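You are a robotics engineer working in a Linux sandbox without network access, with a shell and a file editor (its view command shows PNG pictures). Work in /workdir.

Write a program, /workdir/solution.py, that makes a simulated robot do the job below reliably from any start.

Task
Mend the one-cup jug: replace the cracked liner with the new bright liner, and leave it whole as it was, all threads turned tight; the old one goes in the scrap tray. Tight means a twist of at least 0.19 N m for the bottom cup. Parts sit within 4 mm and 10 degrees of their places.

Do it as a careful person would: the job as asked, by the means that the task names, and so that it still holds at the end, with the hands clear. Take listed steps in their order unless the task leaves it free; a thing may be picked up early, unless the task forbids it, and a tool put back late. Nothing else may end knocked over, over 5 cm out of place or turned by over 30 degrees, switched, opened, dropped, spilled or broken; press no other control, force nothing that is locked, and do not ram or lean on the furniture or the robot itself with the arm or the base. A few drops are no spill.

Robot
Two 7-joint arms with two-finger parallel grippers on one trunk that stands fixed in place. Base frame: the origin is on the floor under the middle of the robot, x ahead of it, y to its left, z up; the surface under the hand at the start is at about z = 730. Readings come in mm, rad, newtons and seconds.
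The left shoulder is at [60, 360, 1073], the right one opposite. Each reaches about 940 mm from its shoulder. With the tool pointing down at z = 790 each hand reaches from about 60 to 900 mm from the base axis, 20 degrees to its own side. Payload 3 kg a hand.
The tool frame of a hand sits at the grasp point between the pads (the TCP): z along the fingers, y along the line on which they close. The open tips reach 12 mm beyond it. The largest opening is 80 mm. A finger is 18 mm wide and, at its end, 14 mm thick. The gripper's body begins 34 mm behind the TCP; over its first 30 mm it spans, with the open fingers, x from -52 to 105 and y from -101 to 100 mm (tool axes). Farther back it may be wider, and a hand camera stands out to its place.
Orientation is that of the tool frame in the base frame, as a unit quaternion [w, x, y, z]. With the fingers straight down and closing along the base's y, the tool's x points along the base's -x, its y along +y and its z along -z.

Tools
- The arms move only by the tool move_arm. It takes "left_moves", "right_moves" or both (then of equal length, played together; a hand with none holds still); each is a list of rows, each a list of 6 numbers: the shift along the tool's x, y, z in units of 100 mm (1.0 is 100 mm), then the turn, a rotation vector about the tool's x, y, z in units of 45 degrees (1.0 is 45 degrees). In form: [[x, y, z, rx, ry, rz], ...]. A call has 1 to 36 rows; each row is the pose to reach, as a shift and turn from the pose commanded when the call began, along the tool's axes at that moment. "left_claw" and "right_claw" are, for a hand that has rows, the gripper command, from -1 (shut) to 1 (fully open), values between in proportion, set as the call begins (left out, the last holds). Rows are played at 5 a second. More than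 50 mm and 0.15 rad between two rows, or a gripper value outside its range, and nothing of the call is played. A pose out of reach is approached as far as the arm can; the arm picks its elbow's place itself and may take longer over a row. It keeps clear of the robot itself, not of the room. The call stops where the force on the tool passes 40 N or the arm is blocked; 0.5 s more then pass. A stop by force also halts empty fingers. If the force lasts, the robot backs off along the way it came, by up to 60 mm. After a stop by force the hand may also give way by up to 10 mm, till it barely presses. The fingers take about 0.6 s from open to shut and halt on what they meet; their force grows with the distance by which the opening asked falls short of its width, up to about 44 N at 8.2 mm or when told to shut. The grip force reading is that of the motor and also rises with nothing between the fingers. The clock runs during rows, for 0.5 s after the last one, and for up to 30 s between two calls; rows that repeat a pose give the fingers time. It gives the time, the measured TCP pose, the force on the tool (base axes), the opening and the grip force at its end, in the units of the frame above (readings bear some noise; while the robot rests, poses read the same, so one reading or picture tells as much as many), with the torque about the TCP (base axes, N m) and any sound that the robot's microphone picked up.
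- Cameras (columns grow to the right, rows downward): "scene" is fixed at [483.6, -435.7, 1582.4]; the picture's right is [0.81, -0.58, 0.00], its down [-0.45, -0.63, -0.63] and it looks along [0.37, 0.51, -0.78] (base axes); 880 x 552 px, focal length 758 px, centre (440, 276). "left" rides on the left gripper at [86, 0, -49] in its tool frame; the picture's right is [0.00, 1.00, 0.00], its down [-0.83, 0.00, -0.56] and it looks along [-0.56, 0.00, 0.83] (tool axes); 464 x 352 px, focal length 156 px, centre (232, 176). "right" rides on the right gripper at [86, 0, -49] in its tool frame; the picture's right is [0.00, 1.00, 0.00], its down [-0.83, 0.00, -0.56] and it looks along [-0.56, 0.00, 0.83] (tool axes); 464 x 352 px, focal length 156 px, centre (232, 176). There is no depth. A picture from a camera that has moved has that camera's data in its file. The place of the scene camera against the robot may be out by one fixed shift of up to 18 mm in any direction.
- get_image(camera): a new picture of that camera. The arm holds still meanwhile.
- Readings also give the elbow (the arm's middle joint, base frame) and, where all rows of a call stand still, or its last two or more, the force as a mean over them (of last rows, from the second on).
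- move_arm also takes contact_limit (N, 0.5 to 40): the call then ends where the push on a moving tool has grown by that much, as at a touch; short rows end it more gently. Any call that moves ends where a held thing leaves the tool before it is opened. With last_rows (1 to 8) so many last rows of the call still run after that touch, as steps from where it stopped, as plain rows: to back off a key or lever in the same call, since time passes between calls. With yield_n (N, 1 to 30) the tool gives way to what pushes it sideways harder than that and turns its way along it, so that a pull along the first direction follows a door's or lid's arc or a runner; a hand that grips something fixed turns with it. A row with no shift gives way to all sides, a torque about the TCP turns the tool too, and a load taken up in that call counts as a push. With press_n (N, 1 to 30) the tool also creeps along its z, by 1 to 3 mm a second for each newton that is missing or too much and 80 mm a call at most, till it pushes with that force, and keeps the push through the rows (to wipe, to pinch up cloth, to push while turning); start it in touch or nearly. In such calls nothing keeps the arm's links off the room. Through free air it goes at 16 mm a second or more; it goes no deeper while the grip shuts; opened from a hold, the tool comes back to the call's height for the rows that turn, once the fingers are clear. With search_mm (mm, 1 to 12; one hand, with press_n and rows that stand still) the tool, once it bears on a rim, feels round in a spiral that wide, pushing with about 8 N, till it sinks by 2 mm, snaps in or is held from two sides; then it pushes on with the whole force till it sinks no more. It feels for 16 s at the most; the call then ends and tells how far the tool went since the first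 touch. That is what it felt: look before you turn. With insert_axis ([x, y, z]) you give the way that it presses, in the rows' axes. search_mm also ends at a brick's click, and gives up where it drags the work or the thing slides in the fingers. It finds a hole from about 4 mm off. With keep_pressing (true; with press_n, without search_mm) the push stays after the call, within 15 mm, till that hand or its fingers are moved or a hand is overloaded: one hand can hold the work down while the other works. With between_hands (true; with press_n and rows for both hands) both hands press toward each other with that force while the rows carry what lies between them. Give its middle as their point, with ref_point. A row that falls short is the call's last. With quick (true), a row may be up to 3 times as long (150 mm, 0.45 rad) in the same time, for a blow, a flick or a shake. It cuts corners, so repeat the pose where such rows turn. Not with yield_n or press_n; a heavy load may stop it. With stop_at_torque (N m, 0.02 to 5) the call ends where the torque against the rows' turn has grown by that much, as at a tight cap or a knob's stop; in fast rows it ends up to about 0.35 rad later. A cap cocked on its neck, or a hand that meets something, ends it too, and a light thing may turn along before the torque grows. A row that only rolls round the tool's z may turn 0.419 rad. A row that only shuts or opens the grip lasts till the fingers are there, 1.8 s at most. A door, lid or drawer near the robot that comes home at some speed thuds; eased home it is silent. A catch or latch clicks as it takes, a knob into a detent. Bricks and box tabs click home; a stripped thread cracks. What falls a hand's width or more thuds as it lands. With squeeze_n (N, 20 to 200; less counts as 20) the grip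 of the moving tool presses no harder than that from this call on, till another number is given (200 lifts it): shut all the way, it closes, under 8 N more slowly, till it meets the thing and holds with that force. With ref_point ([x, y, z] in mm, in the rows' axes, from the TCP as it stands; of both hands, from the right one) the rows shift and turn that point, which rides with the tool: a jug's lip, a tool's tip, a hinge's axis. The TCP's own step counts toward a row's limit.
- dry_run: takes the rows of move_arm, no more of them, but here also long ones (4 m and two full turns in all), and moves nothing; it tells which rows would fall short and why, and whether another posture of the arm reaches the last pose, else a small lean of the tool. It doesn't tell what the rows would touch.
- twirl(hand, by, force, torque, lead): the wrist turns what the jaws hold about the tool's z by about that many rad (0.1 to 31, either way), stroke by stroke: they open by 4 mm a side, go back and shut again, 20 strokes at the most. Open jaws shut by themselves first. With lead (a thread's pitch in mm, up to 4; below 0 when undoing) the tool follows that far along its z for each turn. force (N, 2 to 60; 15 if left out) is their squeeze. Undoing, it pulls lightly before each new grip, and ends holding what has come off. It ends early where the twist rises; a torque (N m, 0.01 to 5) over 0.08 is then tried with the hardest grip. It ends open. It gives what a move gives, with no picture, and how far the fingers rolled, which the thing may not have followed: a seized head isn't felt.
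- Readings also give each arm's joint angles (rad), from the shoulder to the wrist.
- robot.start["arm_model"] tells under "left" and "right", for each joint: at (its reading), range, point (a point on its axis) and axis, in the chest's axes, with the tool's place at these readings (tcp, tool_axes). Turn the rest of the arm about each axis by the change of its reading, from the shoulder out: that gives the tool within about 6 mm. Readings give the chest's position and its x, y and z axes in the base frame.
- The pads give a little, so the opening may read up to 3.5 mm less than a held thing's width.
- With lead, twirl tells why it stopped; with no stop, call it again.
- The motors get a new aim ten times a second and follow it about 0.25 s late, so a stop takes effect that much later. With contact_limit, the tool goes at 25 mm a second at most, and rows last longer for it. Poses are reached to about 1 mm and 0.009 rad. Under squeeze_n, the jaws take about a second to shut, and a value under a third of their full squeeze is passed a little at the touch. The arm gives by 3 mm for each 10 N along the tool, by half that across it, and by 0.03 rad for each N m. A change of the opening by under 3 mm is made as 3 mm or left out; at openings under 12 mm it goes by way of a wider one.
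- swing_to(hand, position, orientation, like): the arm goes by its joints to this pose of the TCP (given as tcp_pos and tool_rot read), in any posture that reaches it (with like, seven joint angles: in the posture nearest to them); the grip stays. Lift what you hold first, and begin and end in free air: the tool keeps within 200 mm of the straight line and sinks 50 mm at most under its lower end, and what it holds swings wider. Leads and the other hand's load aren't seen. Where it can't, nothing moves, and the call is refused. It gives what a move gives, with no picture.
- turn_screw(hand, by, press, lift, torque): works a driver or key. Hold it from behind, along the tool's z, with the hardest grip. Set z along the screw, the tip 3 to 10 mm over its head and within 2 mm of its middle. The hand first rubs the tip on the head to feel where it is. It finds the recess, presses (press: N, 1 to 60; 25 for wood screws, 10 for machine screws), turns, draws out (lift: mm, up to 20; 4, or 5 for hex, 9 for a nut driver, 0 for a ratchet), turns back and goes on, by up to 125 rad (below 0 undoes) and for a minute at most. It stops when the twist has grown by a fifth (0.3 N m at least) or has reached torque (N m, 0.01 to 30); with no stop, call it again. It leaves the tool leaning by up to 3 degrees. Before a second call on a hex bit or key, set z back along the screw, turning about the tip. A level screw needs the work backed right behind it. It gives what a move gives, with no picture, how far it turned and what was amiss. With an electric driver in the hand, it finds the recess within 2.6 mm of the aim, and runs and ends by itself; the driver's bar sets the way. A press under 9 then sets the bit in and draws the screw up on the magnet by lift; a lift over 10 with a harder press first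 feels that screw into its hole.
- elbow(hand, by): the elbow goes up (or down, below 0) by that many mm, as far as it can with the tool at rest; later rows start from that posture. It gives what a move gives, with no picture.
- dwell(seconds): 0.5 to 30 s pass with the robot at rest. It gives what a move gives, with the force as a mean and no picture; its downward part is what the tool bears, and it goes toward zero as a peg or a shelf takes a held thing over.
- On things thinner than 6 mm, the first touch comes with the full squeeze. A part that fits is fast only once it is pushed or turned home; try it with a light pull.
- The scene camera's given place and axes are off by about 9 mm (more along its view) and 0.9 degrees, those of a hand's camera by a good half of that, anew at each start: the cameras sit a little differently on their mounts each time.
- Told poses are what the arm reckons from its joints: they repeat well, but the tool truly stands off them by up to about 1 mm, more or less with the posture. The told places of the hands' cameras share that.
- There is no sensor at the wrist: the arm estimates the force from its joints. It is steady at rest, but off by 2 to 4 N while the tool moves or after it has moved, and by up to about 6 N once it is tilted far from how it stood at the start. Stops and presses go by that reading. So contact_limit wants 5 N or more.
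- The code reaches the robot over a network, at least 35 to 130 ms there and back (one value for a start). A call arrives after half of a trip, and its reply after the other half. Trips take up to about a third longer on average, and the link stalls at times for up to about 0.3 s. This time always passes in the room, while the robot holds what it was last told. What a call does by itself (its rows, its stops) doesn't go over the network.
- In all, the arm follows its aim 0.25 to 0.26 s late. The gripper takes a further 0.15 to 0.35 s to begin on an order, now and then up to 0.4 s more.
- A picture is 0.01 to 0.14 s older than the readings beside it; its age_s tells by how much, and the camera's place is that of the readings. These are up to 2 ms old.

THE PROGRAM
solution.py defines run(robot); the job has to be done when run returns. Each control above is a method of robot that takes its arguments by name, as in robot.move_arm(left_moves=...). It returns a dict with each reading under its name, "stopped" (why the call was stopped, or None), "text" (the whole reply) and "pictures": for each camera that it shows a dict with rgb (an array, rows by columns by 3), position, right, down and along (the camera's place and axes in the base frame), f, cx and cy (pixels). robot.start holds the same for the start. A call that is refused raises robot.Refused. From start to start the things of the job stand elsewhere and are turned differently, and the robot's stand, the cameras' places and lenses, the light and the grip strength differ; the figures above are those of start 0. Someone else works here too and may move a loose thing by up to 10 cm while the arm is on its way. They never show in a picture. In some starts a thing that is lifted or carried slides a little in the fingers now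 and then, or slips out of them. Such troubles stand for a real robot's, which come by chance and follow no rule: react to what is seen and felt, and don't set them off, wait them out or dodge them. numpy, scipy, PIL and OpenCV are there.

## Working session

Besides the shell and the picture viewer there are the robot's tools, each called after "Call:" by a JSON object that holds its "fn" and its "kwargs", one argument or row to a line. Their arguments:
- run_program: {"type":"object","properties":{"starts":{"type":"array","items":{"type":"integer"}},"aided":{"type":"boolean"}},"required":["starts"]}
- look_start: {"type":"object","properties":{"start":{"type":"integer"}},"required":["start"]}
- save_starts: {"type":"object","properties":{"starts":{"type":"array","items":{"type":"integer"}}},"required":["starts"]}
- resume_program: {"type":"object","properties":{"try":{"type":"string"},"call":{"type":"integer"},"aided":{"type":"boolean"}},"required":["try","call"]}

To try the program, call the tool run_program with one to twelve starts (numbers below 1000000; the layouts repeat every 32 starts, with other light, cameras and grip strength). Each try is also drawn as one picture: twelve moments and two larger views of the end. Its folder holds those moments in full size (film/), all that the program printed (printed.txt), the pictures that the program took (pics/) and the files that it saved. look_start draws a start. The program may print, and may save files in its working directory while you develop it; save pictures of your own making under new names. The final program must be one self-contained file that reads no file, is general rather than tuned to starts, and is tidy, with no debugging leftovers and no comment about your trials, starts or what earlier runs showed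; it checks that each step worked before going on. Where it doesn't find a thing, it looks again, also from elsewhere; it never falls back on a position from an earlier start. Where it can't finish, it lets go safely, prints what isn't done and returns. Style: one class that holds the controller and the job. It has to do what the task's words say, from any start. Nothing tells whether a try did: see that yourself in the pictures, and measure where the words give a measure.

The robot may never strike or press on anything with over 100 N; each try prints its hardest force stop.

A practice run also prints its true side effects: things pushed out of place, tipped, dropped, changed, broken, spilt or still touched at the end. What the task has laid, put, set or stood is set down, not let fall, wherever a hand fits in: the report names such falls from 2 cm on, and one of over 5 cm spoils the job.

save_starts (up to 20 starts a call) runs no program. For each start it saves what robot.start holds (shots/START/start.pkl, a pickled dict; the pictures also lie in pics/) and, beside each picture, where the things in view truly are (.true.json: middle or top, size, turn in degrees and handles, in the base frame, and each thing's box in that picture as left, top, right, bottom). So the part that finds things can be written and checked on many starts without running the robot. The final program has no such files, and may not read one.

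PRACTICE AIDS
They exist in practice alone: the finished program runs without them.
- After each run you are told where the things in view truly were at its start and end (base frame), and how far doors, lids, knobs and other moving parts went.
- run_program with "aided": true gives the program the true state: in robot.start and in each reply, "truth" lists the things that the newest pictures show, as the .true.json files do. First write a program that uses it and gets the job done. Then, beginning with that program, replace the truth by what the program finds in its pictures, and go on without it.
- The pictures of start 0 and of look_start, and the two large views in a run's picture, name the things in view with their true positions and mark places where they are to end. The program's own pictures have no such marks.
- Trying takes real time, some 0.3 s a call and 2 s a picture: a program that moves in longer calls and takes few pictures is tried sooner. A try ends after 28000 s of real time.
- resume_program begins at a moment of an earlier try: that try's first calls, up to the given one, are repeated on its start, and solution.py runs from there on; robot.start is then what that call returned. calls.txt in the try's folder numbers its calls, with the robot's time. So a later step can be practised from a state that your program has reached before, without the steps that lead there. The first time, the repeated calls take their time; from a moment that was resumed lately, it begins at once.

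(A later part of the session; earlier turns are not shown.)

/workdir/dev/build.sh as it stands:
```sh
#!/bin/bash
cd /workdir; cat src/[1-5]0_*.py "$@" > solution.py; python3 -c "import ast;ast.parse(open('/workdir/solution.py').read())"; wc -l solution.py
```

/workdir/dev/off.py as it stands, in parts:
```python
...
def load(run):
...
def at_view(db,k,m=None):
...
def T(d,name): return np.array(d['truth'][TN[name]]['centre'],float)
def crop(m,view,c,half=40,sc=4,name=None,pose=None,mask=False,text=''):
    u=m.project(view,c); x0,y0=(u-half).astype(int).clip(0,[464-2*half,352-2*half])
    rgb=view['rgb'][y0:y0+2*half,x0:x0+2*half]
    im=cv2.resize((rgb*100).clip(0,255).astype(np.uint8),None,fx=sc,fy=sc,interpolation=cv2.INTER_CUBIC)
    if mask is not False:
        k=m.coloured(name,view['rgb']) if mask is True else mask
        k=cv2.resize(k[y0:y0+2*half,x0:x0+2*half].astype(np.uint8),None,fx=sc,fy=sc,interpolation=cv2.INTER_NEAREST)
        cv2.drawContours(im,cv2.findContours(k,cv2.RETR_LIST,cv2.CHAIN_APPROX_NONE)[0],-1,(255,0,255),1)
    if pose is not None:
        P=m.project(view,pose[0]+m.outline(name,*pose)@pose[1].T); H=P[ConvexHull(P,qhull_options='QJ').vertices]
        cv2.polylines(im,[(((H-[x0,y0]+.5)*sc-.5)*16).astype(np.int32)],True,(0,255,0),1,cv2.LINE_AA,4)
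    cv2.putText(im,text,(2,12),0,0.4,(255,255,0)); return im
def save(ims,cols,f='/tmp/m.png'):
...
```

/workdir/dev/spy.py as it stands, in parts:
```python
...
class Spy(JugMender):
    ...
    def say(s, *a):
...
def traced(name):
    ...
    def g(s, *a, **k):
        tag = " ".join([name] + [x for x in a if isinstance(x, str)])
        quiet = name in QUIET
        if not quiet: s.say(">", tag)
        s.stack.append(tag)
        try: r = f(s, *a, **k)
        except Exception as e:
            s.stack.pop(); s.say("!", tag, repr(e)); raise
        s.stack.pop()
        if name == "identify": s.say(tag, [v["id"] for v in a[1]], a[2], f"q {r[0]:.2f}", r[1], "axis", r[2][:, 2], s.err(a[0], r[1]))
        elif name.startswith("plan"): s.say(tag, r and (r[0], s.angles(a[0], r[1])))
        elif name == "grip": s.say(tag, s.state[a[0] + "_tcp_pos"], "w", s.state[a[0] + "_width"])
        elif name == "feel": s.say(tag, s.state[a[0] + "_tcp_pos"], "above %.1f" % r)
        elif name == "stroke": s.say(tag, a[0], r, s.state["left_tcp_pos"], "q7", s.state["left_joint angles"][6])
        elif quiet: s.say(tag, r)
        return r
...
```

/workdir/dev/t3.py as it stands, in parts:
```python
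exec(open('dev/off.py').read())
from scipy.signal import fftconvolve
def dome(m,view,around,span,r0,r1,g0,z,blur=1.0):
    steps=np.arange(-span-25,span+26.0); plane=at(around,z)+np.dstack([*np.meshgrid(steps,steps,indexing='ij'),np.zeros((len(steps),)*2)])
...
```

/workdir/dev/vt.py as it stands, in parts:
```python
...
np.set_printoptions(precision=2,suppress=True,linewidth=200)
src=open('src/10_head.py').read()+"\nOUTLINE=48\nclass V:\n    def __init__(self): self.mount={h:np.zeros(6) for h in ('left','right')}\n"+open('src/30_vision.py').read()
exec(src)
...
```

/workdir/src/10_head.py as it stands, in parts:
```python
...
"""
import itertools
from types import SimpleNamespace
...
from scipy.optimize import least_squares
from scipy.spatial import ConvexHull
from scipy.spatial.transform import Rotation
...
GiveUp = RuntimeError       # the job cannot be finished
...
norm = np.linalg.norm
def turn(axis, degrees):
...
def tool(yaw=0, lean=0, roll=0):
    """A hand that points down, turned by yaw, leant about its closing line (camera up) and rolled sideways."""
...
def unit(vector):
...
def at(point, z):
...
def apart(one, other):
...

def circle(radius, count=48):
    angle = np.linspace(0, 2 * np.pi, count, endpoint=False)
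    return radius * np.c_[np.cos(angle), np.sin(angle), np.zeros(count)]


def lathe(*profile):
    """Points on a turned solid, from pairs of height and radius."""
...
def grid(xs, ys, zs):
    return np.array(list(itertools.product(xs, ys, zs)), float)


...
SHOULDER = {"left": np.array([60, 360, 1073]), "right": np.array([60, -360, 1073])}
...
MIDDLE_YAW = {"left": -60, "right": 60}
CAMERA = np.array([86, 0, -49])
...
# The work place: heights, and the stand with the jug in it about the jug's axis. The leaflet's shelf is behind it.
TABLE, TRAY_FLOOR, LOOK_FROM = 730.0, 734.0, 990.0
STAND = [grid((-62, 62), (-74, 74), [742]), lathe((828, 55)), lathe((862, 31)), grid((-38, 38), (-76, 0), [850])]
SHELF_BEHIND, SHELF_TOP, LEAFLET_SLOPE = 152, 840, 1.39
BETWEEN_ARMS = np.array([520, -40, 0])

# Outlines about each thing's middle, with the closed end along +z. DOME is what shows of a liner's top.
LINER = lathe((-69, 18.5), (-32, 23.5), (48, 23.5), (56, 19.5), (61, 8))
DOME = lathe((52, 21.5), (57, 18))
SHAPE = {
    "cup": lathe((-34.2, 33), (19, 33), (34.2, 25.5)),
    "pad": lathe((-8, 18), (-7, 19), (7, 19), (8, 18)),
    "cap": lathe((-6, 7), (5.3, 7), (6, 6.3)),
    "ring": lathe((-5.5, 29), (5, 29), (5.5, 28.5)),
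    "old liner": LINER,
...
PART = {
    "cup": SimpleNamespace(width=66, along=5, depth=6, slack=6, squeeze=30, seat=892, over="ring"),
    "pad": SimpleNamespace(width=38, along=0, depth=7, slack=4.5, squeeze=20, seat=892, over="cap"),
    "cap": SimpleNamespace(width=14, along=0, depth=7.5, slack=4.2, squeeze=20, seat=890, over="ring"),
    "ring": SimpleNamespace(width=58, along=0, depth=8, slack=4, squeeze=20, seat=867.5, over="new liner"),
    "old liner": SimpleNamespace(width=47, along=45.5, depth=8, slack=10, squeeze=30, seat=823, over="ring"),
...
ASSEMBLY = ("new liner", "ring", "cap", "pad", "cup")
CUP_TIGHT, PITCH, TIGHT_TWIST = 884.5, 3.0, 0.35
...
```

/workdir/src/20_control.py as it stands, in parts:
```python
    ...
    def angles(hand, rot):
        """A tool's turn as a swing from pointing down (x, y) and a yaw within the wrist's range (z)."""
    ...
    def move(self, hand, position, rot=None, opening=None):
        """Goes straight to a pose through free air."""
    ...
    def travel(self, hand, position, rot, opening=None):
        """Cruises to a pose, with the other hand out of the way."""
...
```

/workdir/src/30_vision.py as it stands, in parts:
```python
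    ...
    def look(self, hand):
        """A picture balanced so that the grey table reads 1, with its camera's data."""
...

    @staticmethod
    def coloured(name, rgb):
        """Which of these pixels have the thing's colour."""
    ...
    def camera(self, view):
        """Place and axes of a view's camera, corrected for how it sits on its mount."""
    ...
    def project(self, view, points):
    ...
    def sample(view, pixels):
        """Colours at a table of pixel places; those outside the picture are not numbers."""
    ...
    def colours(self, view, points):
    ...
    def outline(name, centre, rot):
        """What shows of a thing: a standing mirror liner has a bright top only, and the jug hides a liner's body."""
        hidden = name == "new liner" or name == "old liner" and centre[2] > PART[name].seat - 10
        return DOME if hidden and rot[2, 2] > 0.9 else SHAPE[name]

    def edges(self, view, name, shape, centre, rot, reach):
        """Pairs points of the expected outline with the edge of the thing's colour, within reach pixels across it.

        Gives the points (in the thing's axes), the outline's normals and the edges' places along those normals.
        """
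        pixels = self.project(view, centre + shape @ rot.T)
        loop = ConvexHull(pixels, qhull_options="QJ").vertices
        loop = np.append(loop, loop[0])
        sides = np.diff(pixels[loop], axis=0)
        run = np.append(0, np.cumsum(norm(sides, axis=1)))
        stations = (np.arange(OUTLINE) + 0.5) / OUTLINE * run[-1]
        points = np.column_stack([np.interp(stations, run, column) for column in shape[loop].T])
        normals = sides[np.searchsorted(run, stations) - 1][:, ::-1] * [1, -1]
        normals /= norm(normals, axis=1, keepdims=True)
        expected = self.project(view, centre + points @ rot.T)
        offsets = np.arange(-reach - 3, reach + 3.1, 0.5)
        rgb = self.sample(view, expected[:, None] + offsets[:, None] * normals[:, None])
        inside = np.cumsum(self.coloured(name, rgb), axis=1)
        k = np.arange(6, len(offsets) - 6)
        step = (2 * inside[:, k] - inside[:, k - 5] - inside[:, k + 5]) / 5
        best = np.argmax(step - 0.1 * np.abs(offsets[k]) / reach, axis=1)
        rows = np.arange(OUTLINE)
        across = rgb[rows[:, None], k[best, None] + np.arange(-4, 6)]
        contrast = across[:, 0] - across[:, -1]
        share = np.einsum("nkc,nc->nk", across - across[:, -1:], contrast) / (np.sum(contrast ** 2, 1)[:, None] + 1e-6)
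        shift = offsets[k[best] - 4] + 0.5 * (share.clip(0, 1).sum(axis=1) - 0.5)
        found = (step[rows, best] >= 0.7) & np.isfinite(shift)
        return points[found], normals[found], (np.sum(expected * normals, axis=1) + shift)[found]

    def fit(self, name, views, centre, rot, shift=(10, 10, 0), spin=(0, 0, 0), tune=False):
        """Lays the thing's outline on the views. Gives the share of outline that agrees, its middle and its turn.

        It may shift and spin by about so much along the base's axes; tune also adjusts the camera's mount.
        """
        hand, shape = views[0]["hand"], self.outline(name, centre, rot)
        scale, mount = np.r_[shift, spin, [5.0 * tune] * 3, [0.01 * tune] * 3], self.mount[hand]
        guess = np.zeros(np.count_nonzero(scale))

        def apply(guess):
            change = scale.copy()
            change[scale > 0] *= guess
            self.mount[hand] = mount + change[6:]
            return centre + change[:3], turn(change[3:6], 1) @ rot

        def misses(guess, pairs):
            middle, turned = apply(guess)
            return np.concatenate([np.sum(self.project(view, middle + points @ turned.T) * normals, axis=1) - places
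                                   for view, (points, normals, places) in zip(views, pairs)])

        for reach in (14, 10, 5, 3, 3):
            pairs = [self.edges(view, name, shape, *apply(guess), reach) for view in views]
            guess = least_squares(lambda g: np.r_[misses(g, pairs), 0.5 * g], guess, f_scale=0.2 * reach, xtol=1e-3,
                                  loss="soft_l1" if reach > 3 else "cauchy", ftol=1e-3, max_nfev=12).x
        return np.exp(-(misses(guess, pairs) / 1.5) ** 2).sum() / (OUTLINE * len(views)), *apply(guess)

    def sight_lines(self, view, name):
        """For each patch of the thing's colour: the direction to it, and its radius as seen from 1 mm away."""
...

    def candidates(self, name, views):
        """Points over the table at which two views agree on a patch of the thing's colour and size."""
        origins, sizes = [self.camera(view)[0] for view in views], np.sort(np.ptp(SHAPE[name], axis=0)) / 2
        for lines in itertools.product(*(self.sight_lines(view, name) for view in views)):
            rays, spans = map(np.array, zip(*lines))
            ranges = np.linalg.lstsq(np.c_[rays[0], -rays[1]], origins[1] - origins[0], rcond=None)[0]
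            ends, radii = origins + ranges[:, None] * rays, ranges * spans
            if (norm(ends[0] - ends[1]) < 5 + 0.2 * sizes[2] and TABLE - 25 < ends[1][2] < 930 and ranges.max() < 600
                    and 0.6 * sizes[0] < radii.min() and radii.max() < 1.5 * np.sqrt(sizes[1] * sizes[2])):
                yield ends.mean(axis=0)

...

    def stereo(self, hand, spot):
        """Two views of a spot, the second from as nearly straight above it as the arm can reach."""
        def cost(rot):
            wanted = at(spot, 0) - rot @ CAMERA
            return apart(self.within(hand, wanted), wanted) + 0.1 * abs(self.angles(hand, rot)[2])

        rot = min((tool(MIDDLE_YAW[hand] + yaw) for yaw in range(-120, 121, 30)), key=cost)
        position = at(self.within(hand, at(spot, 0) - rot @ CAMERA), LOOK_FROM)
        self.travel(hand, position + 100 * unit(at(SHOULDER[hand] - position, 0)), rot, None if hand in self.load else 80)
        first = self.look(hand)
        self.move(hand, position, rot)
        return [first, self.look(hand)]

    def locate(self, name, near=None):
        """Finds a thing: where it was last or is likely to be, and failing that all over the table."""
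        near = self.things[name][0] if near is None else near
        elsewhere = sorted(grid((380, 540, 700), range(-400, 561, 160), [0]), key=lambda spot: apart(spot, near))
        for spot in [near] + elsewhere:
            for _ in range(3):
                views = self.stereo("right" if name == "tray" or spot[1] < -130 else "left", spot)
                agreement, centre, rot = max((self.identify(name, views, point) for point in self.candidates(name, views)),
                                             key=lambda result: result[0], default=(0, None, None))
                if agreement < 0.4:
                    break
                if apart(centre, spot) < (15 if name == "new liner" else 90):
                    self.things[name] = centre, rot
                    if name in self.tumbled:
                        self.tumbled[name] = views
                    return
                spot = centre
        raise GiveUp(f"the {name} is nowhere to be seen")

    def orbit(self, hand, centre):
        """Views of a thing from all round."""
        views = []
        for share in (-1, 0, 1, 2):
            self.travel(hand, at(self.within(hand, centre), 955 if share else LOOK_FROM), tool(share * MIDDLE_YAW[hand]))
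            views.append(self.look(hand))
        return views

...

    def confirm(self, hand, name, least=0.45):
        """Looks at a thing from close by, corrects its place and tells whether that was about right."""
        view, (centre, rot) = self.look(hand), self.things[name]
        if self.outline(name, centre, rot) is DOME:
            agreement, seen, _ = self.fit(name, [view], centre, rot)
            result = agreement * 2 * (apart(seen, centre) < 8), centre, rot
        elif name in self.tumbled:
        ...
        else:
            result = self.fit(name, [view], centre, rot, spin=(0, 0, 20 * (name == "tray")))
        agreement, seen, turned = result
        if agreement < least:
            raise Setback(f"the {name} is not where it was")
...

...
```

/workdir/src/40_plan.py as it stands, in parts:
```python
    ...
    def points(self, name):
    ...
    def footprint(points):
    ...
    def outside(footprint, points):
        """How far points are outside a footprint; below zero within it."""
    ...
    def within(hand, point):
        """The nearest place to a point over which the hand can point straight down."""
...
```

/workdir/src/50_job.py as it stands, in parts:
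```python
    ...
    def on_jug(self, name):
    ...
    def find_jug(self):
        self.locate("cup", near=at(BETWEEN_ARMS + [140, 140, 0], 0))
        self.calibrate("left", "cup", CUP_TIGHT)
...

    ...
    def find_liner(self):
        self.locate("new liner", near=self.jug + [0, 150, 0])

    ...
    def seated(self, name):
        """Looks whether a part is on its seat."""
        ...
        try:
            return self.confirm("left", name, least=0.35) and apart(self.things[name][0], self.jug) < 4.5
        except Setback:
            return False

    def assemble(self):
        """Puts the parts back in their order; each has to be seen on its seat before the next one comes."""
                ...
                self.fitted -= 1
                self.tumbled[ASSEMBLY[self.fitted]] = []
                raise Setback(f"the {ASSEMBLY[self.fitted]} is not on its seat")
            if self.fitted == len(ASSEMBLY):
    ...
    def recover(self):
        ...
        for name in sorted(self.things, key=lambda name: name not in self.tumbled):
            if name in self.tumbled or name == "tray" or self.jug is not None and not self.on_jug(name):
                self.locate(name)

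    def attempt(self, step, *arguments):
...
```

View /tmp/m.png

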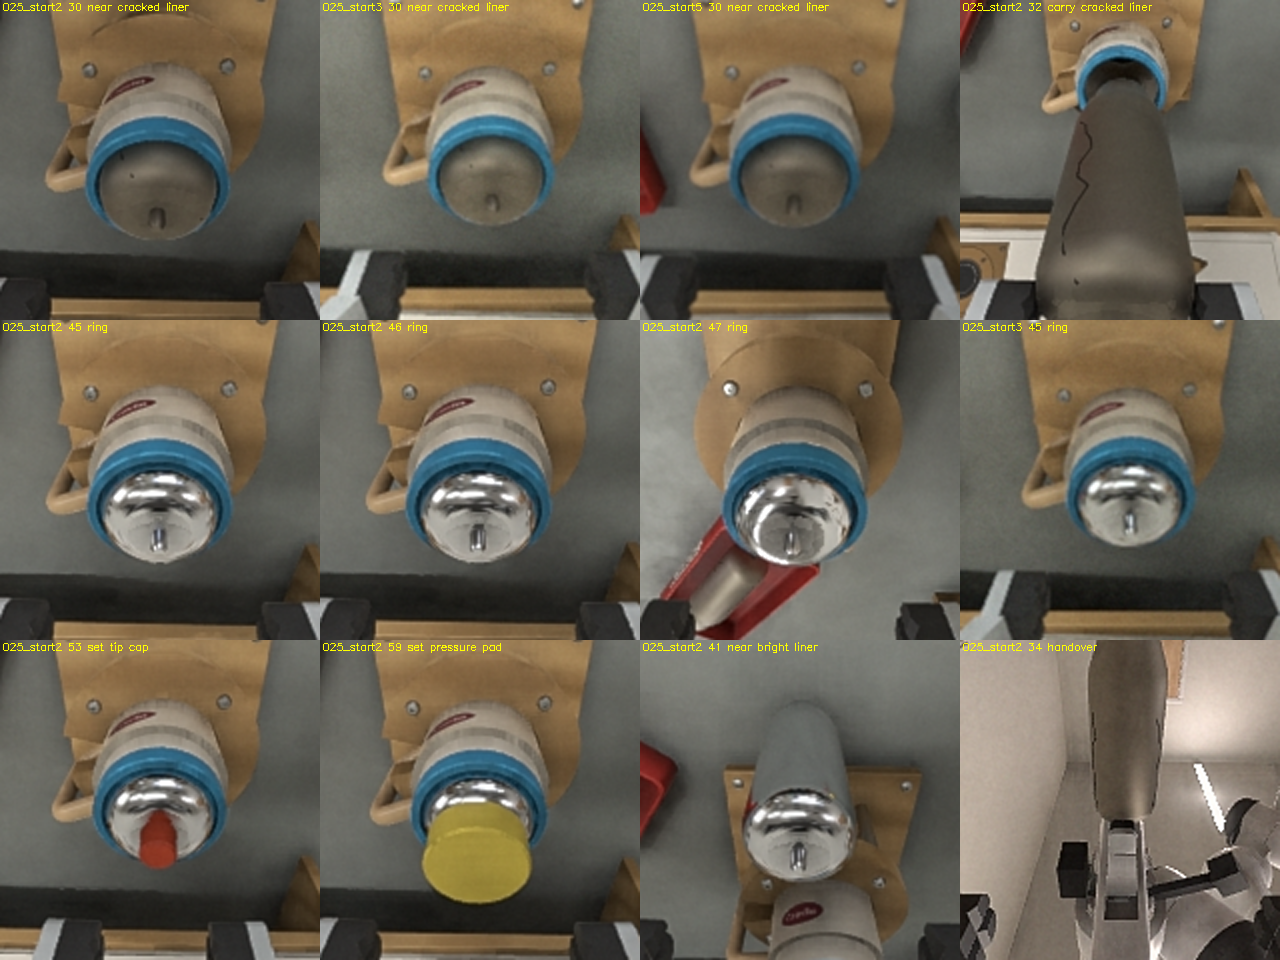

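```bash
cd /workdir; cp -r src /tmp/src_old; python3 - <<'E'
import re
p='src/10_head.py'; s=open(p).read()
s=s.replace("from scipy.spatial import ConvexHull","from scipy.signal import fftconvolve\nfrom scipy.spatial import ConvexHull")
s=s.replace("    return np.array(list(itertools.product(xs, ys, zs)), float)","    return np.stack(np.meshgrid(xs, ys, zs, indexing=\"ij\"), axis=-1).reshape(-1, 3).astype(float)")
s=s.replace("730.0, 734.0, 990.0","730.0, 734.0, 1020.0")
s=s.replace("with the closed end along +z. DOME is what shows of a liner's top.","with the closed end along +z.")
s=s.replace("DOME = lathe((52, 21.5), (57, 18))\n","")
s=s.replace('''def circle(radius''','''def best(results):
    """Of some results that each begin with a score, the highest."""
    return max(results, key=lambda result: result[0])


def circle(radius''')
open(p,'w').write(s)

p='src/30_vision.py'; s=open(p).read()
a=s.index("    @staticmethod\n    def outline"); b=s.index("    def edges")
s=s[:a]+s[b:]
s=s.replace("def edges(self, view, name, shape, centre, rot, reach)","def edges(self, view, name, centre, rot, reach)")
s=s.replace("        pixels = self.project(view, centre + shape @ rot.T)\n        loop","        pixels = self.project(view, centre + SHAPE[name] @ rot.T)\n        loop")
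s=s.replace("for column in shape[loop].T","for column in SHAPE[name][loop].T")
s=s.replace('hand, shape = views[0]["hand"], self.outline(name, centre, rot)','hand = views[0]["hand"]')
s=s.replace("self.edges(view, name, shape, *apply","self.edges(view, name, *apply")
s=s.replace("best = np.argmax(step","peak = np.argmax(step").replace("k[best, None]","k[peak, None]").replace("k[best]","k[peak]").replace("step[rows, best]","step[rows, peak]")
a=s.index("    def candidates"); b=s.index("    def orbit")
s=s[:a]+'''    def likeness(self, name, views, centre, rot):
        """A quick measure of a pose: how much of the thing's colour is within its outline and not round it."""
        shares = []
        for view in views:
            pixels, middle = self.project(view, centre + SHAPE[name] @ rot.T), self.project(view, centre)
            rim = cv2.convexHull(pixels.astype(np.float32))[:, 0] - middle
            shares.append(self.coloured(name, self.sample(view, middle + np.multiply.outer((0.75, 1.3), rim))).mean(1))
        return np.mean(shares, axis=0) @ [1, -1]

    def level(self, name, centre, rot):
        """The height of a thing's middle if it rests on the jug, in the tray or on the table."""
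        if self.jug is None:
            return CUP_TIGHT
        if rot is UPRIGHT and apart(centre, self.jug) < 15:
            return PART[name].seat
        in_tray = name != "tray" and self.outside(self.footprint(self.points("tray")), centre) < 0
        return (TRAY_FLOOR if in_tray else TABLE) - (SHAPE[name] @ rot[2]).min()

    def guesses(self, name, views):
        """For each patch of the thing's colour and each way that it may rest: likeness, middle and turn."""
        origin, sizes = self.camera(views[-1])[0], np.sort(np.ptp(SHAPE[name], axis=0)) / 2
        rots, raised = [UPRIGHT], np.zeros(1)
        if name == "tray":
            rots = [turn(Z, yaw) for yaw in range(0, 180, 20)]
        elif name in self.tumbled:
            rots += [turn(Z, yaw) @ turn(Y, 90) for yaw in range(0, 360, 20)] + [turn(Y, 180)] * (name == "cup")
            raised = np.arange(0, 165, 8)
        for (ray, span), rot in itertools.product(self.sight_lines(views[-1], name), rots):
            ranges = (self.level(name, np.zeros(3), rot) + raised - origin[2]) / ray[2]
            fitting = (ranges < 600) & (ranges * span > 0.6 * sizes[0]) & (ranges * span < 1.5 * sizes[1:].mean())
            if fitting.any():
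                yield best((self.likeness(name, views, centre, rot), centre, rot)
                           for centre in origin + np.outer(ranges[fitting], ray))

    def dome(self, views, around, span, height=851):
        """Finds the standing mirror liner by the rim of its top, which all views have to show in one place."""
        steps, spokes = np.arange(-span - 25, span + 26), np.arange(-25, 26)[:, None] + 1j * np.arange(-25, 26)
        plane = at(around, height) + grid(steps, steps, [0]).reshape(len(steps), -1, 3)
        rim, scores = np.exp(-2j * np.angle(spokes)) * np.clip(3.25 - abs(abs(spokes) - 21.75), 0, 1), []
        for view in views:
            light = np.nan_to_num(self.sample(view, self.project(view, plane)).mean(axis=2), nan=1)
            slope = np.tensordot([1, 1j], np.gradient(cv2.GaussianBlur(light, (0, 0), 1)), 1)
            scores.append(fftconvolve(slope ** 2 / (abs(slope) ** 2 + 0.001), rim / abs(rim).sum(), "valid").real)
        places = plane[25:-25, 25:-25]
        score = scores[-1] * (cv2.dilate(scores[0], np.ones((11, 11))) > 0.3)
        score *= (places[..., 0] < self.jug[0] + SHELF_BEHIND - 15) & (norm((places - self.jug)[..., :2], axis=-1) > 60)
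        peak = score >= 0.95 * score.max()
        return score.max(), at(np.median(places[peak], axis=0), TABLE - LINER[:, 2].min()), UPRIGHT

    def in_jug(self, name, view):
        """Whether this liner's top shows in the jug's dark mouth."""
        top = at(self.jug, 878) + lathe((0, 6), (0, 11), (0, 16))
        return self.coloured(name, self.colours(view, top)).mean() > 0.2

    def identify(self, name, views):
        """The thing's pose that agrees best with the views, with the measure of that agreement."""
        results = [(0, np.zeros(3), UPRIGHT)]
        if "liner" in name and name in self.things and self.on_jug(name) and self.in_jug(name, views[-1]):
            return 1, at(self.jug, PART[name].seat), UPRIGHT
        if name == "new liner":
            results.append(self.dome(views, views[-1]["position"], 260))
        for likeness, centre, rot in sorted(self.guesses(name, views), key=lambda guess: -guess[0])[:6]:
            level, spin = self.level(name, centre, rot), 20 * (name == "tray" or abs(rot[2, 2]) < 0.9)
            if likeness > 0.2 and abs(centre[2] - level) < 18:
                results.append(self.fit(name, views, at(centre, level), rot, spin=(0, 0, spin)))
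            if likeness > 0.2 and name in self.tumbled:
                agreement, centre, rot = self.fit(name, views, centre, rot, (10, 10, 10), (15, 15, 15))
                results.append(((agreement - 0.1) * ((centre + SHAPE[name] @ rot.T)[:, 2].min() > TABLE - 5), centre, rot))
        return best(results)

    def stereo(self, hand, spot, short):
        """Two views of a spot, the second from so far short of straight above it, if the arm reaches there."""
        def wanted(rot):
            return at(spot - rot @ (CAMERA + short * X), LOOK_FROM)

        rot = min((tool(MIDDLE_YAW[hand] + yaw) for yaw in range(-120, 121, 30)),
                  key=lambda rot: apart(self.within(hand, wanted(rot)), wanted(rot)) + 0.1 * abs(self.angles(hand, rot)[2]))
        position = self.within(hand, wanted(rot))
        aside = 80 * rot[:, 1] * (1 if rot[:, 1] @ (SHOULDER[hand] - position) > 0 else -1)
        self.travel(hand, position + aside, rot, None if hand in self.load else 80)
        first = self.look(hand)
        self.move(hand, position, rot)
        return [first, self.look(hand)]

    def locate(self, name, near=None):
        """Finds a thing: where it was last or is likely to be, and failing that all over the table."""
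        near = self.things[name][0] if near is None else near
        short, close = (0, 15) if name == "new liner" else (50, 100)
        elsewhere = sorted(grid((380, 540, 700), range(-400, 561, 160), [0]), key=lambda spot: apart(spot, near))
        for spot in [near] + elsewhere:
            for _ in range(3):
                views = self.stereo("right" if name == "tray" or spot[1] < -130 else "left", spot, short)
                agreement, centre, rot = self.identify(name, views)
                if agreement < 0.4:
                    break
                if apart(centre, spot) < close:
                    self.things[name] = centre, rot
                    if name in self.tumbled:
                        self.tumbled[name] = views
                    return
                spot = centre
        raise GiveUp(f"the {name} is nowhere to be seen")

'''+s[b:]
a=s.index("        if self.outline(name, centre, rot) is DOME"); b=s.index("        else:\n            result = self.fit(name, [view]")
s=s[:a]+'''        if "liner" in name and self.on_jug(name):
            result = self.in_jug(name, view), centre, rot
        elif name == "new liner" and rot[2, 2] > 0.97:
            result = self.dome([view], centre, 5, height=855)[0], centre, rot
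        elif name in self.tumbled:
            result = self.identify(name, self.tumbled[name] + [view])
'''+s[b:]
open(p,'w').write(s)
p='src/50_job.py'; s=open(p).read()
s=s.replace("near=at(BETWEEN_ARMS + [140, 140, 0], 0)","near=BETWEEN_ARMS + [220, 120, 0]").replace("near=self.jug + [0, 150, 0]","near=self.jug + [-80, 140, 0]")
open(p,'w').write(s)
s=open('dev/off.py').read().replace("m.outline(name,*pose)","SHAPE[name]"); open('dev/off.py','w').write(s)
s=open('dev/spy.py').read().replace('''say(tag, [v["id"] for v in a[1]], a[2], f"q''','''say(tag, [v["id"] for v in a[1]], f"q'''); open('dev/spy.py','w').write(s)
E
cat > dev/t4.py <<'E'
exec(open('dev/off.py').read())
D=[]
for r in sorted(glob.glob('runs/03[01]_*')):
    db=load(r); g=lambda t:[at_view(db,k) for k,d in enumerate(db) if d['tag']==t]
    D.append((r[14:],T([d for d in db if d['tag']=='nadir'][1],'new liner'),g('search'),g('nadir'),g('near')))
for z in (851,853,855,857):
    E=[]
    for d in D:
        for m,v in d[4]:
            q,c,_=m.dome([v],d[1],20,z); e=c-d[1]; ax=v['axes'][0]; E.append([e@np.cross(ax,Z),e@ax,q,m.dome([v],d[1],5,z)[0],m.dome([v],d[1]+[12,0,0],5,z)[0],m.dome([v],d[1]+[0,12,0],5,z)[0],m.dome([v],d[1]-[12,0,0],5,z)[0]])
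    E=np.array(E); print(z,E.mean(0),E.std(0),E.min(0),E.max(0),sep='\n  ')
E=[]
for d in D:
    m,v=d[3][1]; q,c,_=m.dome([v],d[1],20); e=c-d[1]; ax=v['axes'][0]; E.append([e@np.cross(ax,Z),e@ax,q])
E=np.array(E); print(E.mean(0),E.std(0),E.min(0),E.max(0))
print('in jug')
for r in sorted(glob.glob('runs/02[45]_*')):
    db=load(r); J=at(T(db[4],'cup'),0); s=r[5:]
    for tag,ks in (('far cracked liner',[0]),('near cracked liner',[0]),('ring',[0,2]),('carry tip cap',[0]),('far bright liner',[0])):
        L=[k for k,d in enumerate(db) if d['tag']==tag]
        for j in ks:
            if j<len(L):
                m,v=at_view(db,L[j]); top = at(J, 878) + lathe((0, 6), (0, 11), (0, 16)); c=m.colours(v,top)
                s+=f" |{tag[:9]} {m.coloured('old liner',c).mean():.2f} {m.coloured('new liner',c).mean():.2f}"
    print(s)
E
python3 dev/t4.py
```

```text
851
  [ 4.46 -0.19  0.57  0.56  0.46  0.    0.  ]
  [1.98 0.75 0.05 0.06 0.13 0.   0.  ]
  [ 1.36 -1.86  0.47  0.37 -0.    0.    0.  ]
  [10.    1.01  0.65  0.62  0.65  0.    0.  ]
853
  [ 2.06 -0.24  0.57  0.57  0.25  0.    0.  ]
  [1.36 0.66 0.05 0.05 0.19 0.   0.  ]
  [-0.43 -1.54  0.46  0.46  0.    0.    0.  ]
  [5.   0.52 0.63 0.63 0.48 0.   0.  ]
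855
  [-0.37 -0.21  0.56  0.56  0.09  0.    0.11]
  [0.93 0.64 0.04 0.04 0.14 0.   0.16]
  [-2.23 -1.5   0.45  0.45 -0.    0.    0.  ]
  [1.37 1.   0.62 0.62 0.34 0.   0.38]
857
  [-2.82 -0.26  0.54  0.54  0.    0.    0.34]
  [0.94 0.82 0.04 0.04 0.   0.   0.12]
  [-4.5  -2.01  0.43  0.43 -0.    0.    0.  ]
  [-0.    1.01  0.6   0.6  -0.    0.    0.46]
[-1.57 -0.15  0.57] [0.95 0.81 0.06] [-3.5  -1.51  0.46] [0.18 1.41 0.7 ]
in jug
024_start0 |far crack 0.94 0.00 |near crac 1.00 0.00 |ring 0.00 0.47 |ring 0.03 0.10 |carry tip 1.00 0.00 |far brigh 0.01 0.04
024_start4 |far crack 0.97 0.00 |near crac 1.00 0.00 |ring 0.02 0.41 |ring 0.07 0.10 |carry tip 0.99 0.00 |far brigh 0.10 0.00
025_start10
025_start11 |far crack 0.90 0.00 |near crac 0.90 0.00 |ring 0.00 0.40 |ring 0.01 0.12 |carry tip 0.92 0.00 |far brigh 0.11 0.00
025_start12 |far crack 0.92 0.00 |near crac 1.00 0.00 |ring 0.00 0.61 |ring 0.00 0.10 |carry tip 0.95 0.00 |far brigh 0.00 0.00
025_start13 |far crack 0.85 0.00 |near crac 0.77 0.00 |ring 0.01 0.41 |ring 0.03 0.10 |carry tip 0.79 0.00 |far brigh 0.03 0.00
025_start14 |far crack 1.00 0.01 |near crac 1.00 0.00 |ring 0.00 0.50 |ring 0.01 0.08 |carry tip 1.00 0.00 |far brigh 0.65 0.00
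025_start2 |far crack 1.00 0.00 |near crac 1.00 0.00 |ring 0.00 0.28 |ring 0.01 0.06 |carry tip 1.00 0.00 |far brigh 0.06 0.00
025_start3 |far crack 0.86 0.00 |near crac 0.88 0.00 |ring 0.00 0.50 |ring 0.00 0.11 |carry tip 0.90 0.00 |far brigh 0.00 0.00
025_start5 |far crack 1.00 0.00 |near crac 0.98 0.00 |ring 0.00 0.31 |ring 0.00 0.03 |carry tip 1.00 0.00 |far brigh 0.39 0.00
025_start6 |far crack 0.99 0.00 |near crac 1.00 0.00 |ring 0.01 0.53 |ring 0.02 0.25 |carry tip 1.00 0.00 |far brigh 0.32 0.00
025_start7 |far crack 1.00 0.00 |near crac 1.00 0.00 |ring 0.00 0.38 |ring 0.00 0.04 |carry tip 1.00 0.00 |far brigh 0.28 0.00
025_start8 |far crack 1.00 0.00 |near crac 1.00 0.00 |ring 0.00 0.42 |ring 0.00 0.10 |carry tip 1.00 0.00 |far brigh 0.34 0.00
025_start9 |far crack 0.86 0.00 |near crac 0.74 0.00 |ring 0.01 0.47 |ring 0.03 0.19 |carry tip 0.76 0.00 |far brigh 0.00 0.00
```

```bash
cd /workdir; cat > dev/t5.py <<'E'
exec(open('dev/off.py').read())
ims=[]
for r in sorted(glob.glob('runs/02[45]_*')):
    db=load(r); J=at(T(db[4],'cup'),0); s=r[5:]
    for tag,ks in (('far cracked liner',[0]),('near cracked liner',[0]),('ring',[0,2]),('far bright liner',[0]),('near bright liner',[0]),('tray',[0,2])):
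        L=[k for k,d in enumerate(db) if d['tag']==tag]
        for j in ks:
            if j<len(L):
                m,v=at_view(db,L[j]); top = at(J, 878) + lathe((0, 6), (0, 11), (0, 16)); c=m.colours(v,top)
                s+=f" |{tag[:6]} {np.median(c.mean(1)):.2f} {c.mean():.2f}"
                if tag=='far bright liner' : ims.append(crop(m,v,at(J,878),half=30))
    print(s)
save(ims,6)
E
python3 dev/t5.py
```

```text
024_start0 |far cr 0.77 0.77 |near c 0.75 0.74 |ring 1.22 1.13 |ring 0.75 0.82 |far br 0.38 0.49 |near b 0.96 1.00 |tray 1.20 1.20 |tray 0.81 0.79
024_start4 |far cr 0.76 0.79 |near c 0.70 0.72 |ring 1.18 1.13 |ring 0.79 0.86 |far br 0.60 0.65 |near b 0.55 0.62 |tray 0.81 0.82 |tray 0.52 0.55
025_start10
025_start11 |far cr 0.77 0.78 |near c 0.73 0.72 |ring 1.17 1.13 |ring 0.80 0.82 |far br 0.62 0.64 |near b 0.53 0.65 |tray 0.71 0.66 |tray 0.50 0.58
025_start12 |far cr 0.76 0.77 |near c 0.71 0.72 |ring 1.28 1.22 |ring 0.76 0.84 |far br nan nan |near b nan nan |tray 1.13 1.17 |tray 0.62 0.64
025_start13 |far cr 0.74 0.73 |near c 0.71 0.70 |ring 1.17 1.04 |ring 0.73 0.79 |far br 0.87 0.79 |near b 0.21 0.36 |tray 1.10 1.09 |tray 0.58 0.68
025_start14 |far cr 0.76 0.78 |near c 0.73 0.74 |ring 1.24 1.15 |ring 0.79 0.80 |far br 0.50 0.48 |near b 0.58 0.57 |tray 1.20 1.07 |tray 1.41 1.15
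025_start2 |far cr 0.78 0.81 |near c 0.74 0.76 |ring 1.16 1.09 |ring 0.75 0.80 |far br 0.30 0.31 |near b 0.38 0.39 |tray 1.13 1.07 |tray 0.51 0.58
025_start3 |far cr 0.80 0.82 |near c 0.77 0.77 |ring 1.24 1.14 |ring 0.79 0.85 |far br 0.57 0.59 |near b 1.02 1.01 |tray 1.20 1.17 |tray 0.84 0.83
025_start5 |far cr 0.72 0.74 |near c 0.68 0.68 |ring 1.16 1.11 |ring 0.77 0.84 |far br 0.60 0.62 |near b nan nan |tray 0.77 0.86 |tray 0.75 0.71
025_start6 |far cr 0.75 0.77 |near c 0.71 0.73 |ring 1.26 1.20 |ring 0.89 1.00 |far br 0.59 0.66 |near b 0.61 0.71 |tray 1.03 0.95 |tray 0.49 0.52
025_start7 |far cr 0.74 0.76 |near c 0.70 0.71 |ring 1.20 1.16 |ring 0.73 0.80 |far br 0.63 0.67 |near b nan nan |tray 1.08 1.03 |tray 1.11 1.07
025_start8 |far cr 0.71 0.72 |near c 0.67 0.67 |ring 1.16 1.13 |ring 0.77 0.87 |far br 0.64 0.67 |near b nan nan |tray 0.94 1.02 |tray 0.66 0.67
025_start9 |far cr 0.75 0.75 |near c 0.72 0.71 |ring 1.22 1.09 |ring 0.81 0.91 |far br nan nan |near b nan nan |tray 0.94 0.94 |tray 0.83 0.84
```

View /tmp/m.png

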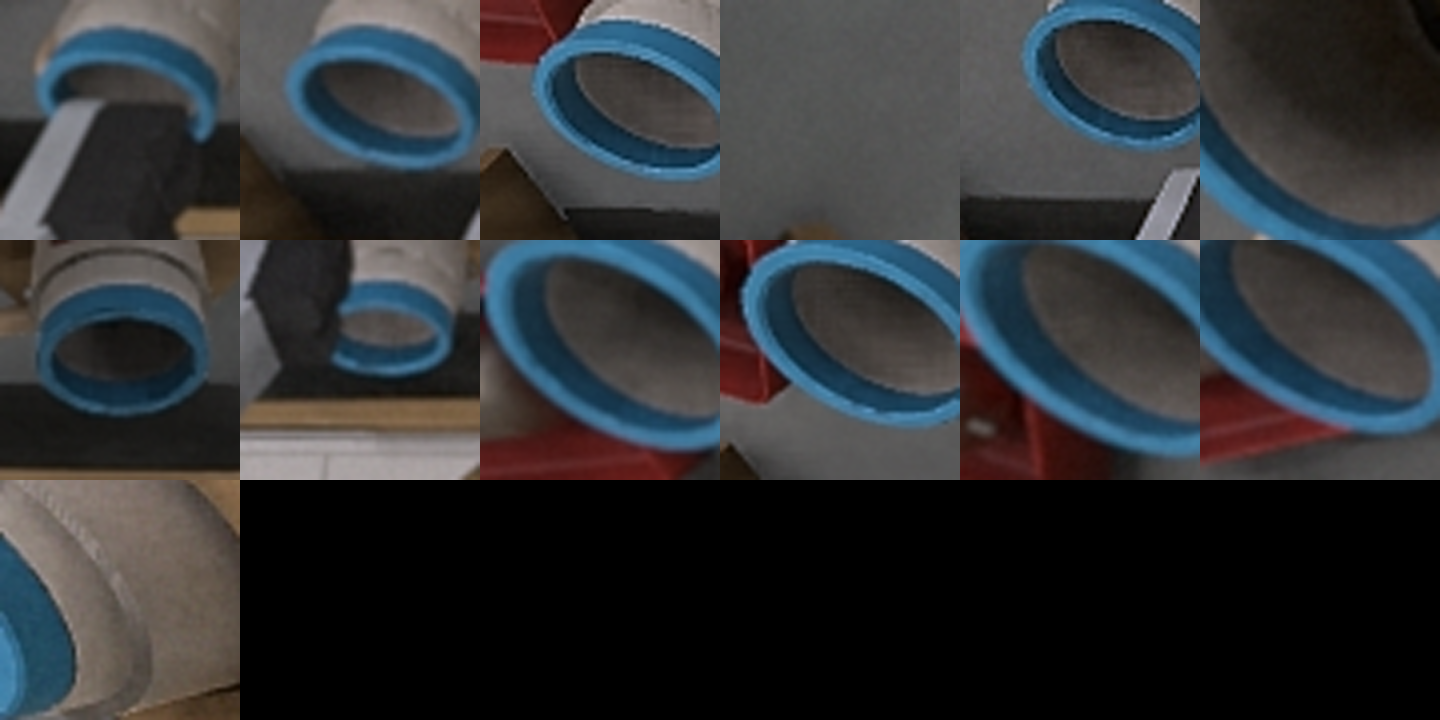

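```bash
cd /workdir; python3 - <<'E'
p='src/30_vision.py'; s=open(p).read()
a=s.index("    def in_jug"); b=s.index("    def identify")
s=s[:a]+'''    def jug_filled(self, view):
        """Whether a liner hides the far inside of the ring."""
        wall = at(self.jug + 24 * unit(at(self.jug - view["position"], 0)), PART["ring"].seat) + circle(2)
        return self.coloured("ring", self.colours(view, wall)).mean() < 0.3

'''+s[b:]
s=s.replace('''        if "liner" in name and name in self.things and self.on_jug(name) and self.in_jug(name, views[-1]):
            return 1, at(self.jug, PART[name].seat), UPRIGHT
''','')
s=s.replace("result = self.in_jug(name, view), centre, rot","result = self.jug_filled(view), centre, rot")
s=s.replace("result = self.dome([view], centre, 5, height=855)[0], centre, rot","result = self.dome([view], centre, 14, height=855)")
s=s.replace('''        short, close = (0, 15) if name == "new liner" else (50, 100)
''','')
s=s.replace("else \"left\", spot, short)","else \"left\", spot)").replace("apart(centre, spot) < close:","apart(centre, spot) < 100:")
s=s.replace('''    def stereo(self, hand, spot, short):
        """Two views of a spot, the second from so far short of straight above it, if the arm reaches there."""''','''    def stereo(self, hand, spot):
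        """Two views of a spot from side by side, as nearly above it as the arm can reach."""''').replace("(CAMERA + short * X)","(CAMERA + 50 * X)")
s=s.replace("def confirm(self, hand, name, least=0.45)","def confirm(self, hand, name, least=0.4)")
open(p,'w').write(s)
p='src/50_job.py'; s=open(p).read()
s=s.replace('''        try:
            return self.confirm("left", name, least=0.35) and apart(self.things[name][0], self.jug) < 4.5
        except Setback:
            return False
''','''        with contextlib.suppress(Setback):
            if self.confirm("left", name, least=0.35) and apart(self.things[name][0], self.jug) < 4.5:
                return True
        self.tumbled[name] = []
        return False
''')
s=s.replace('''                self.tumbled[ASSEMBLY[self.fitted]] = []
''','')
s=s.replace('''            if name in self.tumbled or name == "tray" or self.jug is not None and not self.on_jug(name):
                self.locate(name)
''','''            if "liner" in name and name in self.tumbled and self.on_jug(name) and self.seated(name):
                continue
            if name in self.tumbled or name == "tray" or self.jug is not None and not self.on_jug(name):
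                self.locate(name)
''')
open(p,'w').write(s)
p='src/10_head.py'; s=open(p).read()
s=s.replace("import itertools","import contextlib\nimport itertools")
open(p,'w').write(s)
E
cat > dev/t5.py <<'E'
exec(open('dev/off.py').read())
for r in sorted(glob.glob('runs/02[45]_*')):
    db=load(r); J=at(T(db[4],'cup'),0); s=r[5:]
    for tag,ks in (('far cracked liner',[0]),('near cracked liner',[0]),('ring',[0,2]),('far bright liner',[0]),('near bright liner',[0])):
        L=[k for k,d in enumerate(db) if d['tag']==tag]
        for j in ks:
            if j<len(L):
                m,v=at_view(db,L[j]); m.jug=J; s+=f" |{tag[:6]} {m.jug_filled(v)}"
    print(s)
E
python3 dev/t5.py; dev/build.sh dev/spy.py
```

```text
024_start0 |far cr True |near c True |ring True |ring True |far br True |near b True
024_start4 |far cr True |near c True |ring True |ring True |far br False |near b False
025_start10
025_start11 |far cr True |near c True |ring True |ring True |far br False |near b False
025_start12 |far cr True |near c True |ring True |ring True |far br True |near b True
025_start13 |far cr True |near c True |ring True |ring True |far br True |near b True
025_start14 |far cr True |near c True |ring True |ring True |far br False |near b False
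025_start2 |far cr True |near c True |ring True |ring True |far br True |near b True
025_start3 |far cr True |near c True |ring True |ring True |far br False |near b True
025_start5 |far cr True |near c True |ring True |ring True |far br False |near b True
025_start6 |far cr True |near c True |ring True |ring True |far br False |near b False
025_start7 |far cr True |near c True |ring True |ring True |far br False |near b True
025_start8 |far cr True |near c True |ring True |ring True |far br False |near b True
025_start9 |far cr True |near c True |ring True |ring True |far br True |near b True
1041 solution.py
```

Call:
{"fn": "run_program", "kwargs": {
  "starts": [1,2,4],
  "aided": true
}}

```text
start 1: the program ran to its end; ended at 165 s after 143 calls; force stops 0; side effects: none; picture: runs/032_start1/film.png
truly, at the start (base frame, mm): one-cup jug middle [708.0, 10.0, 802.0], turned -90.0 degrees; bright liner middle [672.0, 218.0, 799.0], turned -151.0 degrees; bottom cup middle [708.0, 30.0, 885.0], turned -90.0 degrees; scrap top [738.0, -228.0, 734.0], turned -108.0 degrees; scrap tray middle [738.0, -228.0, 747.0], turned -108.0 degrees
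truly, at the end (base frame, mm): one-cup jug middle [708.0, 10.0, 802.0], turned -90.0 degrees; bright liner middle [672.0, 218.0, 799.0], turned -151.0 degrees; bottom cup middle [708.0, 30.0, 885.0], turned -90.0 degrees; scrap top [738.0, -228.0, 734.0], turned -108.0 degrees; pump bellows middle [658.0, 475.0, 744.0], turned -90.0 degrees; pump spring middle [733.0, 470.0, 743.0], turned -90.0 degrees; scrap tray middle [738.0, -228.0, 747.0], turned -108.0 degrees
Stopped: the cup is nowhere to be seen. Not done: find the jug, find the tray, unscrew the cup, find the new liner, take off the cup, take off the pad, take off the cap, lay the old liner in the tray, put the jug together, tighten the cup.

start 2: the program ran to its end; ended at 624 s after 534 calls; force stops 0; side effects: none; picture: runs/032_start2/film.png
truly, at the start (base frame, mm): one-cup jug middle [758.0, 60.0, 802.0], turned -90.0 degrees; bright liner middle [659.0, 64.0, 799.0], turned -125.0 degrees; bottom cup middle [758.0, 80.0, 885.0], turned -90.0 degrees; scrap top [683.0, -136.0, 734.0], turned -125.0 degrees; scrap tray middle [683.0, -136.0, 747.0], turned -125.0 degrees
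truly, at the end (base frame, mm): one-cup jug middle [766.0, 62.0, 802.0], turned -63.0 degrees; bright liner middle [659.0, 64.0, 799.0], turned -125.0 degrees; centring ring middle [757.0, 80.0, 868.0], turned -62.0 degrees; tip cap middle [533.0, 110.0, 736.0], turned -62.0 degrees; pressure pad middle [668.0, 216.0, 738.0], turned -62.0 degrees; bottom cup middle [610.0, 140.0, 764.0], turned -64.0 degrees; cracked liner middle [757.0, 81.0, 823.0], turned -62.0 degrees; scrap top [683.0, -136.0, 734.0], turned -125.0 degrees; leaflet middle [1017.0, 30.0, 973.0], turned -90.0 degrees; scrap tray middle [683.0, -136.0, 747.0], turned -125.0 degrees
Setback: the fingers did not close on the old liner.
Setback: the fingers did not close on the old liner.
Setback: the fingers did not close on the old liner.
Setback: the fingers did not close on the old liner.
Setback: the fingers did not close on the old liner.
Setback: the fingers did not close on the old liner.
Setback: the fingers did not close on the old liner.
Setback: the fingers did not close on the old liner.
Setback: the left hand fell short.
Setback: the left hand fell short.
Setback: the left hand fell short.
Setback: the left hand fell short.
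Stopped: the left hand fell short. Not done: lay the old liner in the tray, put the jug together, tighten the cup.
The left hand is not clear: the left hand fell short.

start 4: the program ran to its end; ended at 174 s after 143 calls; force stops 0; side effects: none; picture: runs/032_start4/film.png
truly, at the start (base frame, mm): one-cup jug middle [758.0, 110.0, 802.0], turned -90.0 degrees; bright liner middle [692.0, 276.0, 799.0], turned -22.0 degrees; bottom cup middle [758.0, 130.0, 885.0], turned -90.0 degrees; scrap top [701.0, -105.0, 734.0], turned -104.0 degrees; scrap tray middle [701.0, -105.0, 747.0], turned -104.0 degrees
truly, at the end (base frame, mm): one-cup jug middle [758.0, 110.0, 802.0], turned -90.0 degrees; bright liner middle [692.0, 276.0, 799.0], turned -22.0 degrees; bottom cup middle [758.0, 130.0, 885.0], turned -90.0 degrees; scrap top [701.0, -105.0, 734.0], turned -104.0 degrees
Stopped: the cup is nowhere to be seen. Not done: find the jug, find the tray, unscrew the cup, find the new liner, take off the cup, take off the pad, take off the cap, lay the old liner in the tray, put the jug together, tighten the cup.
```

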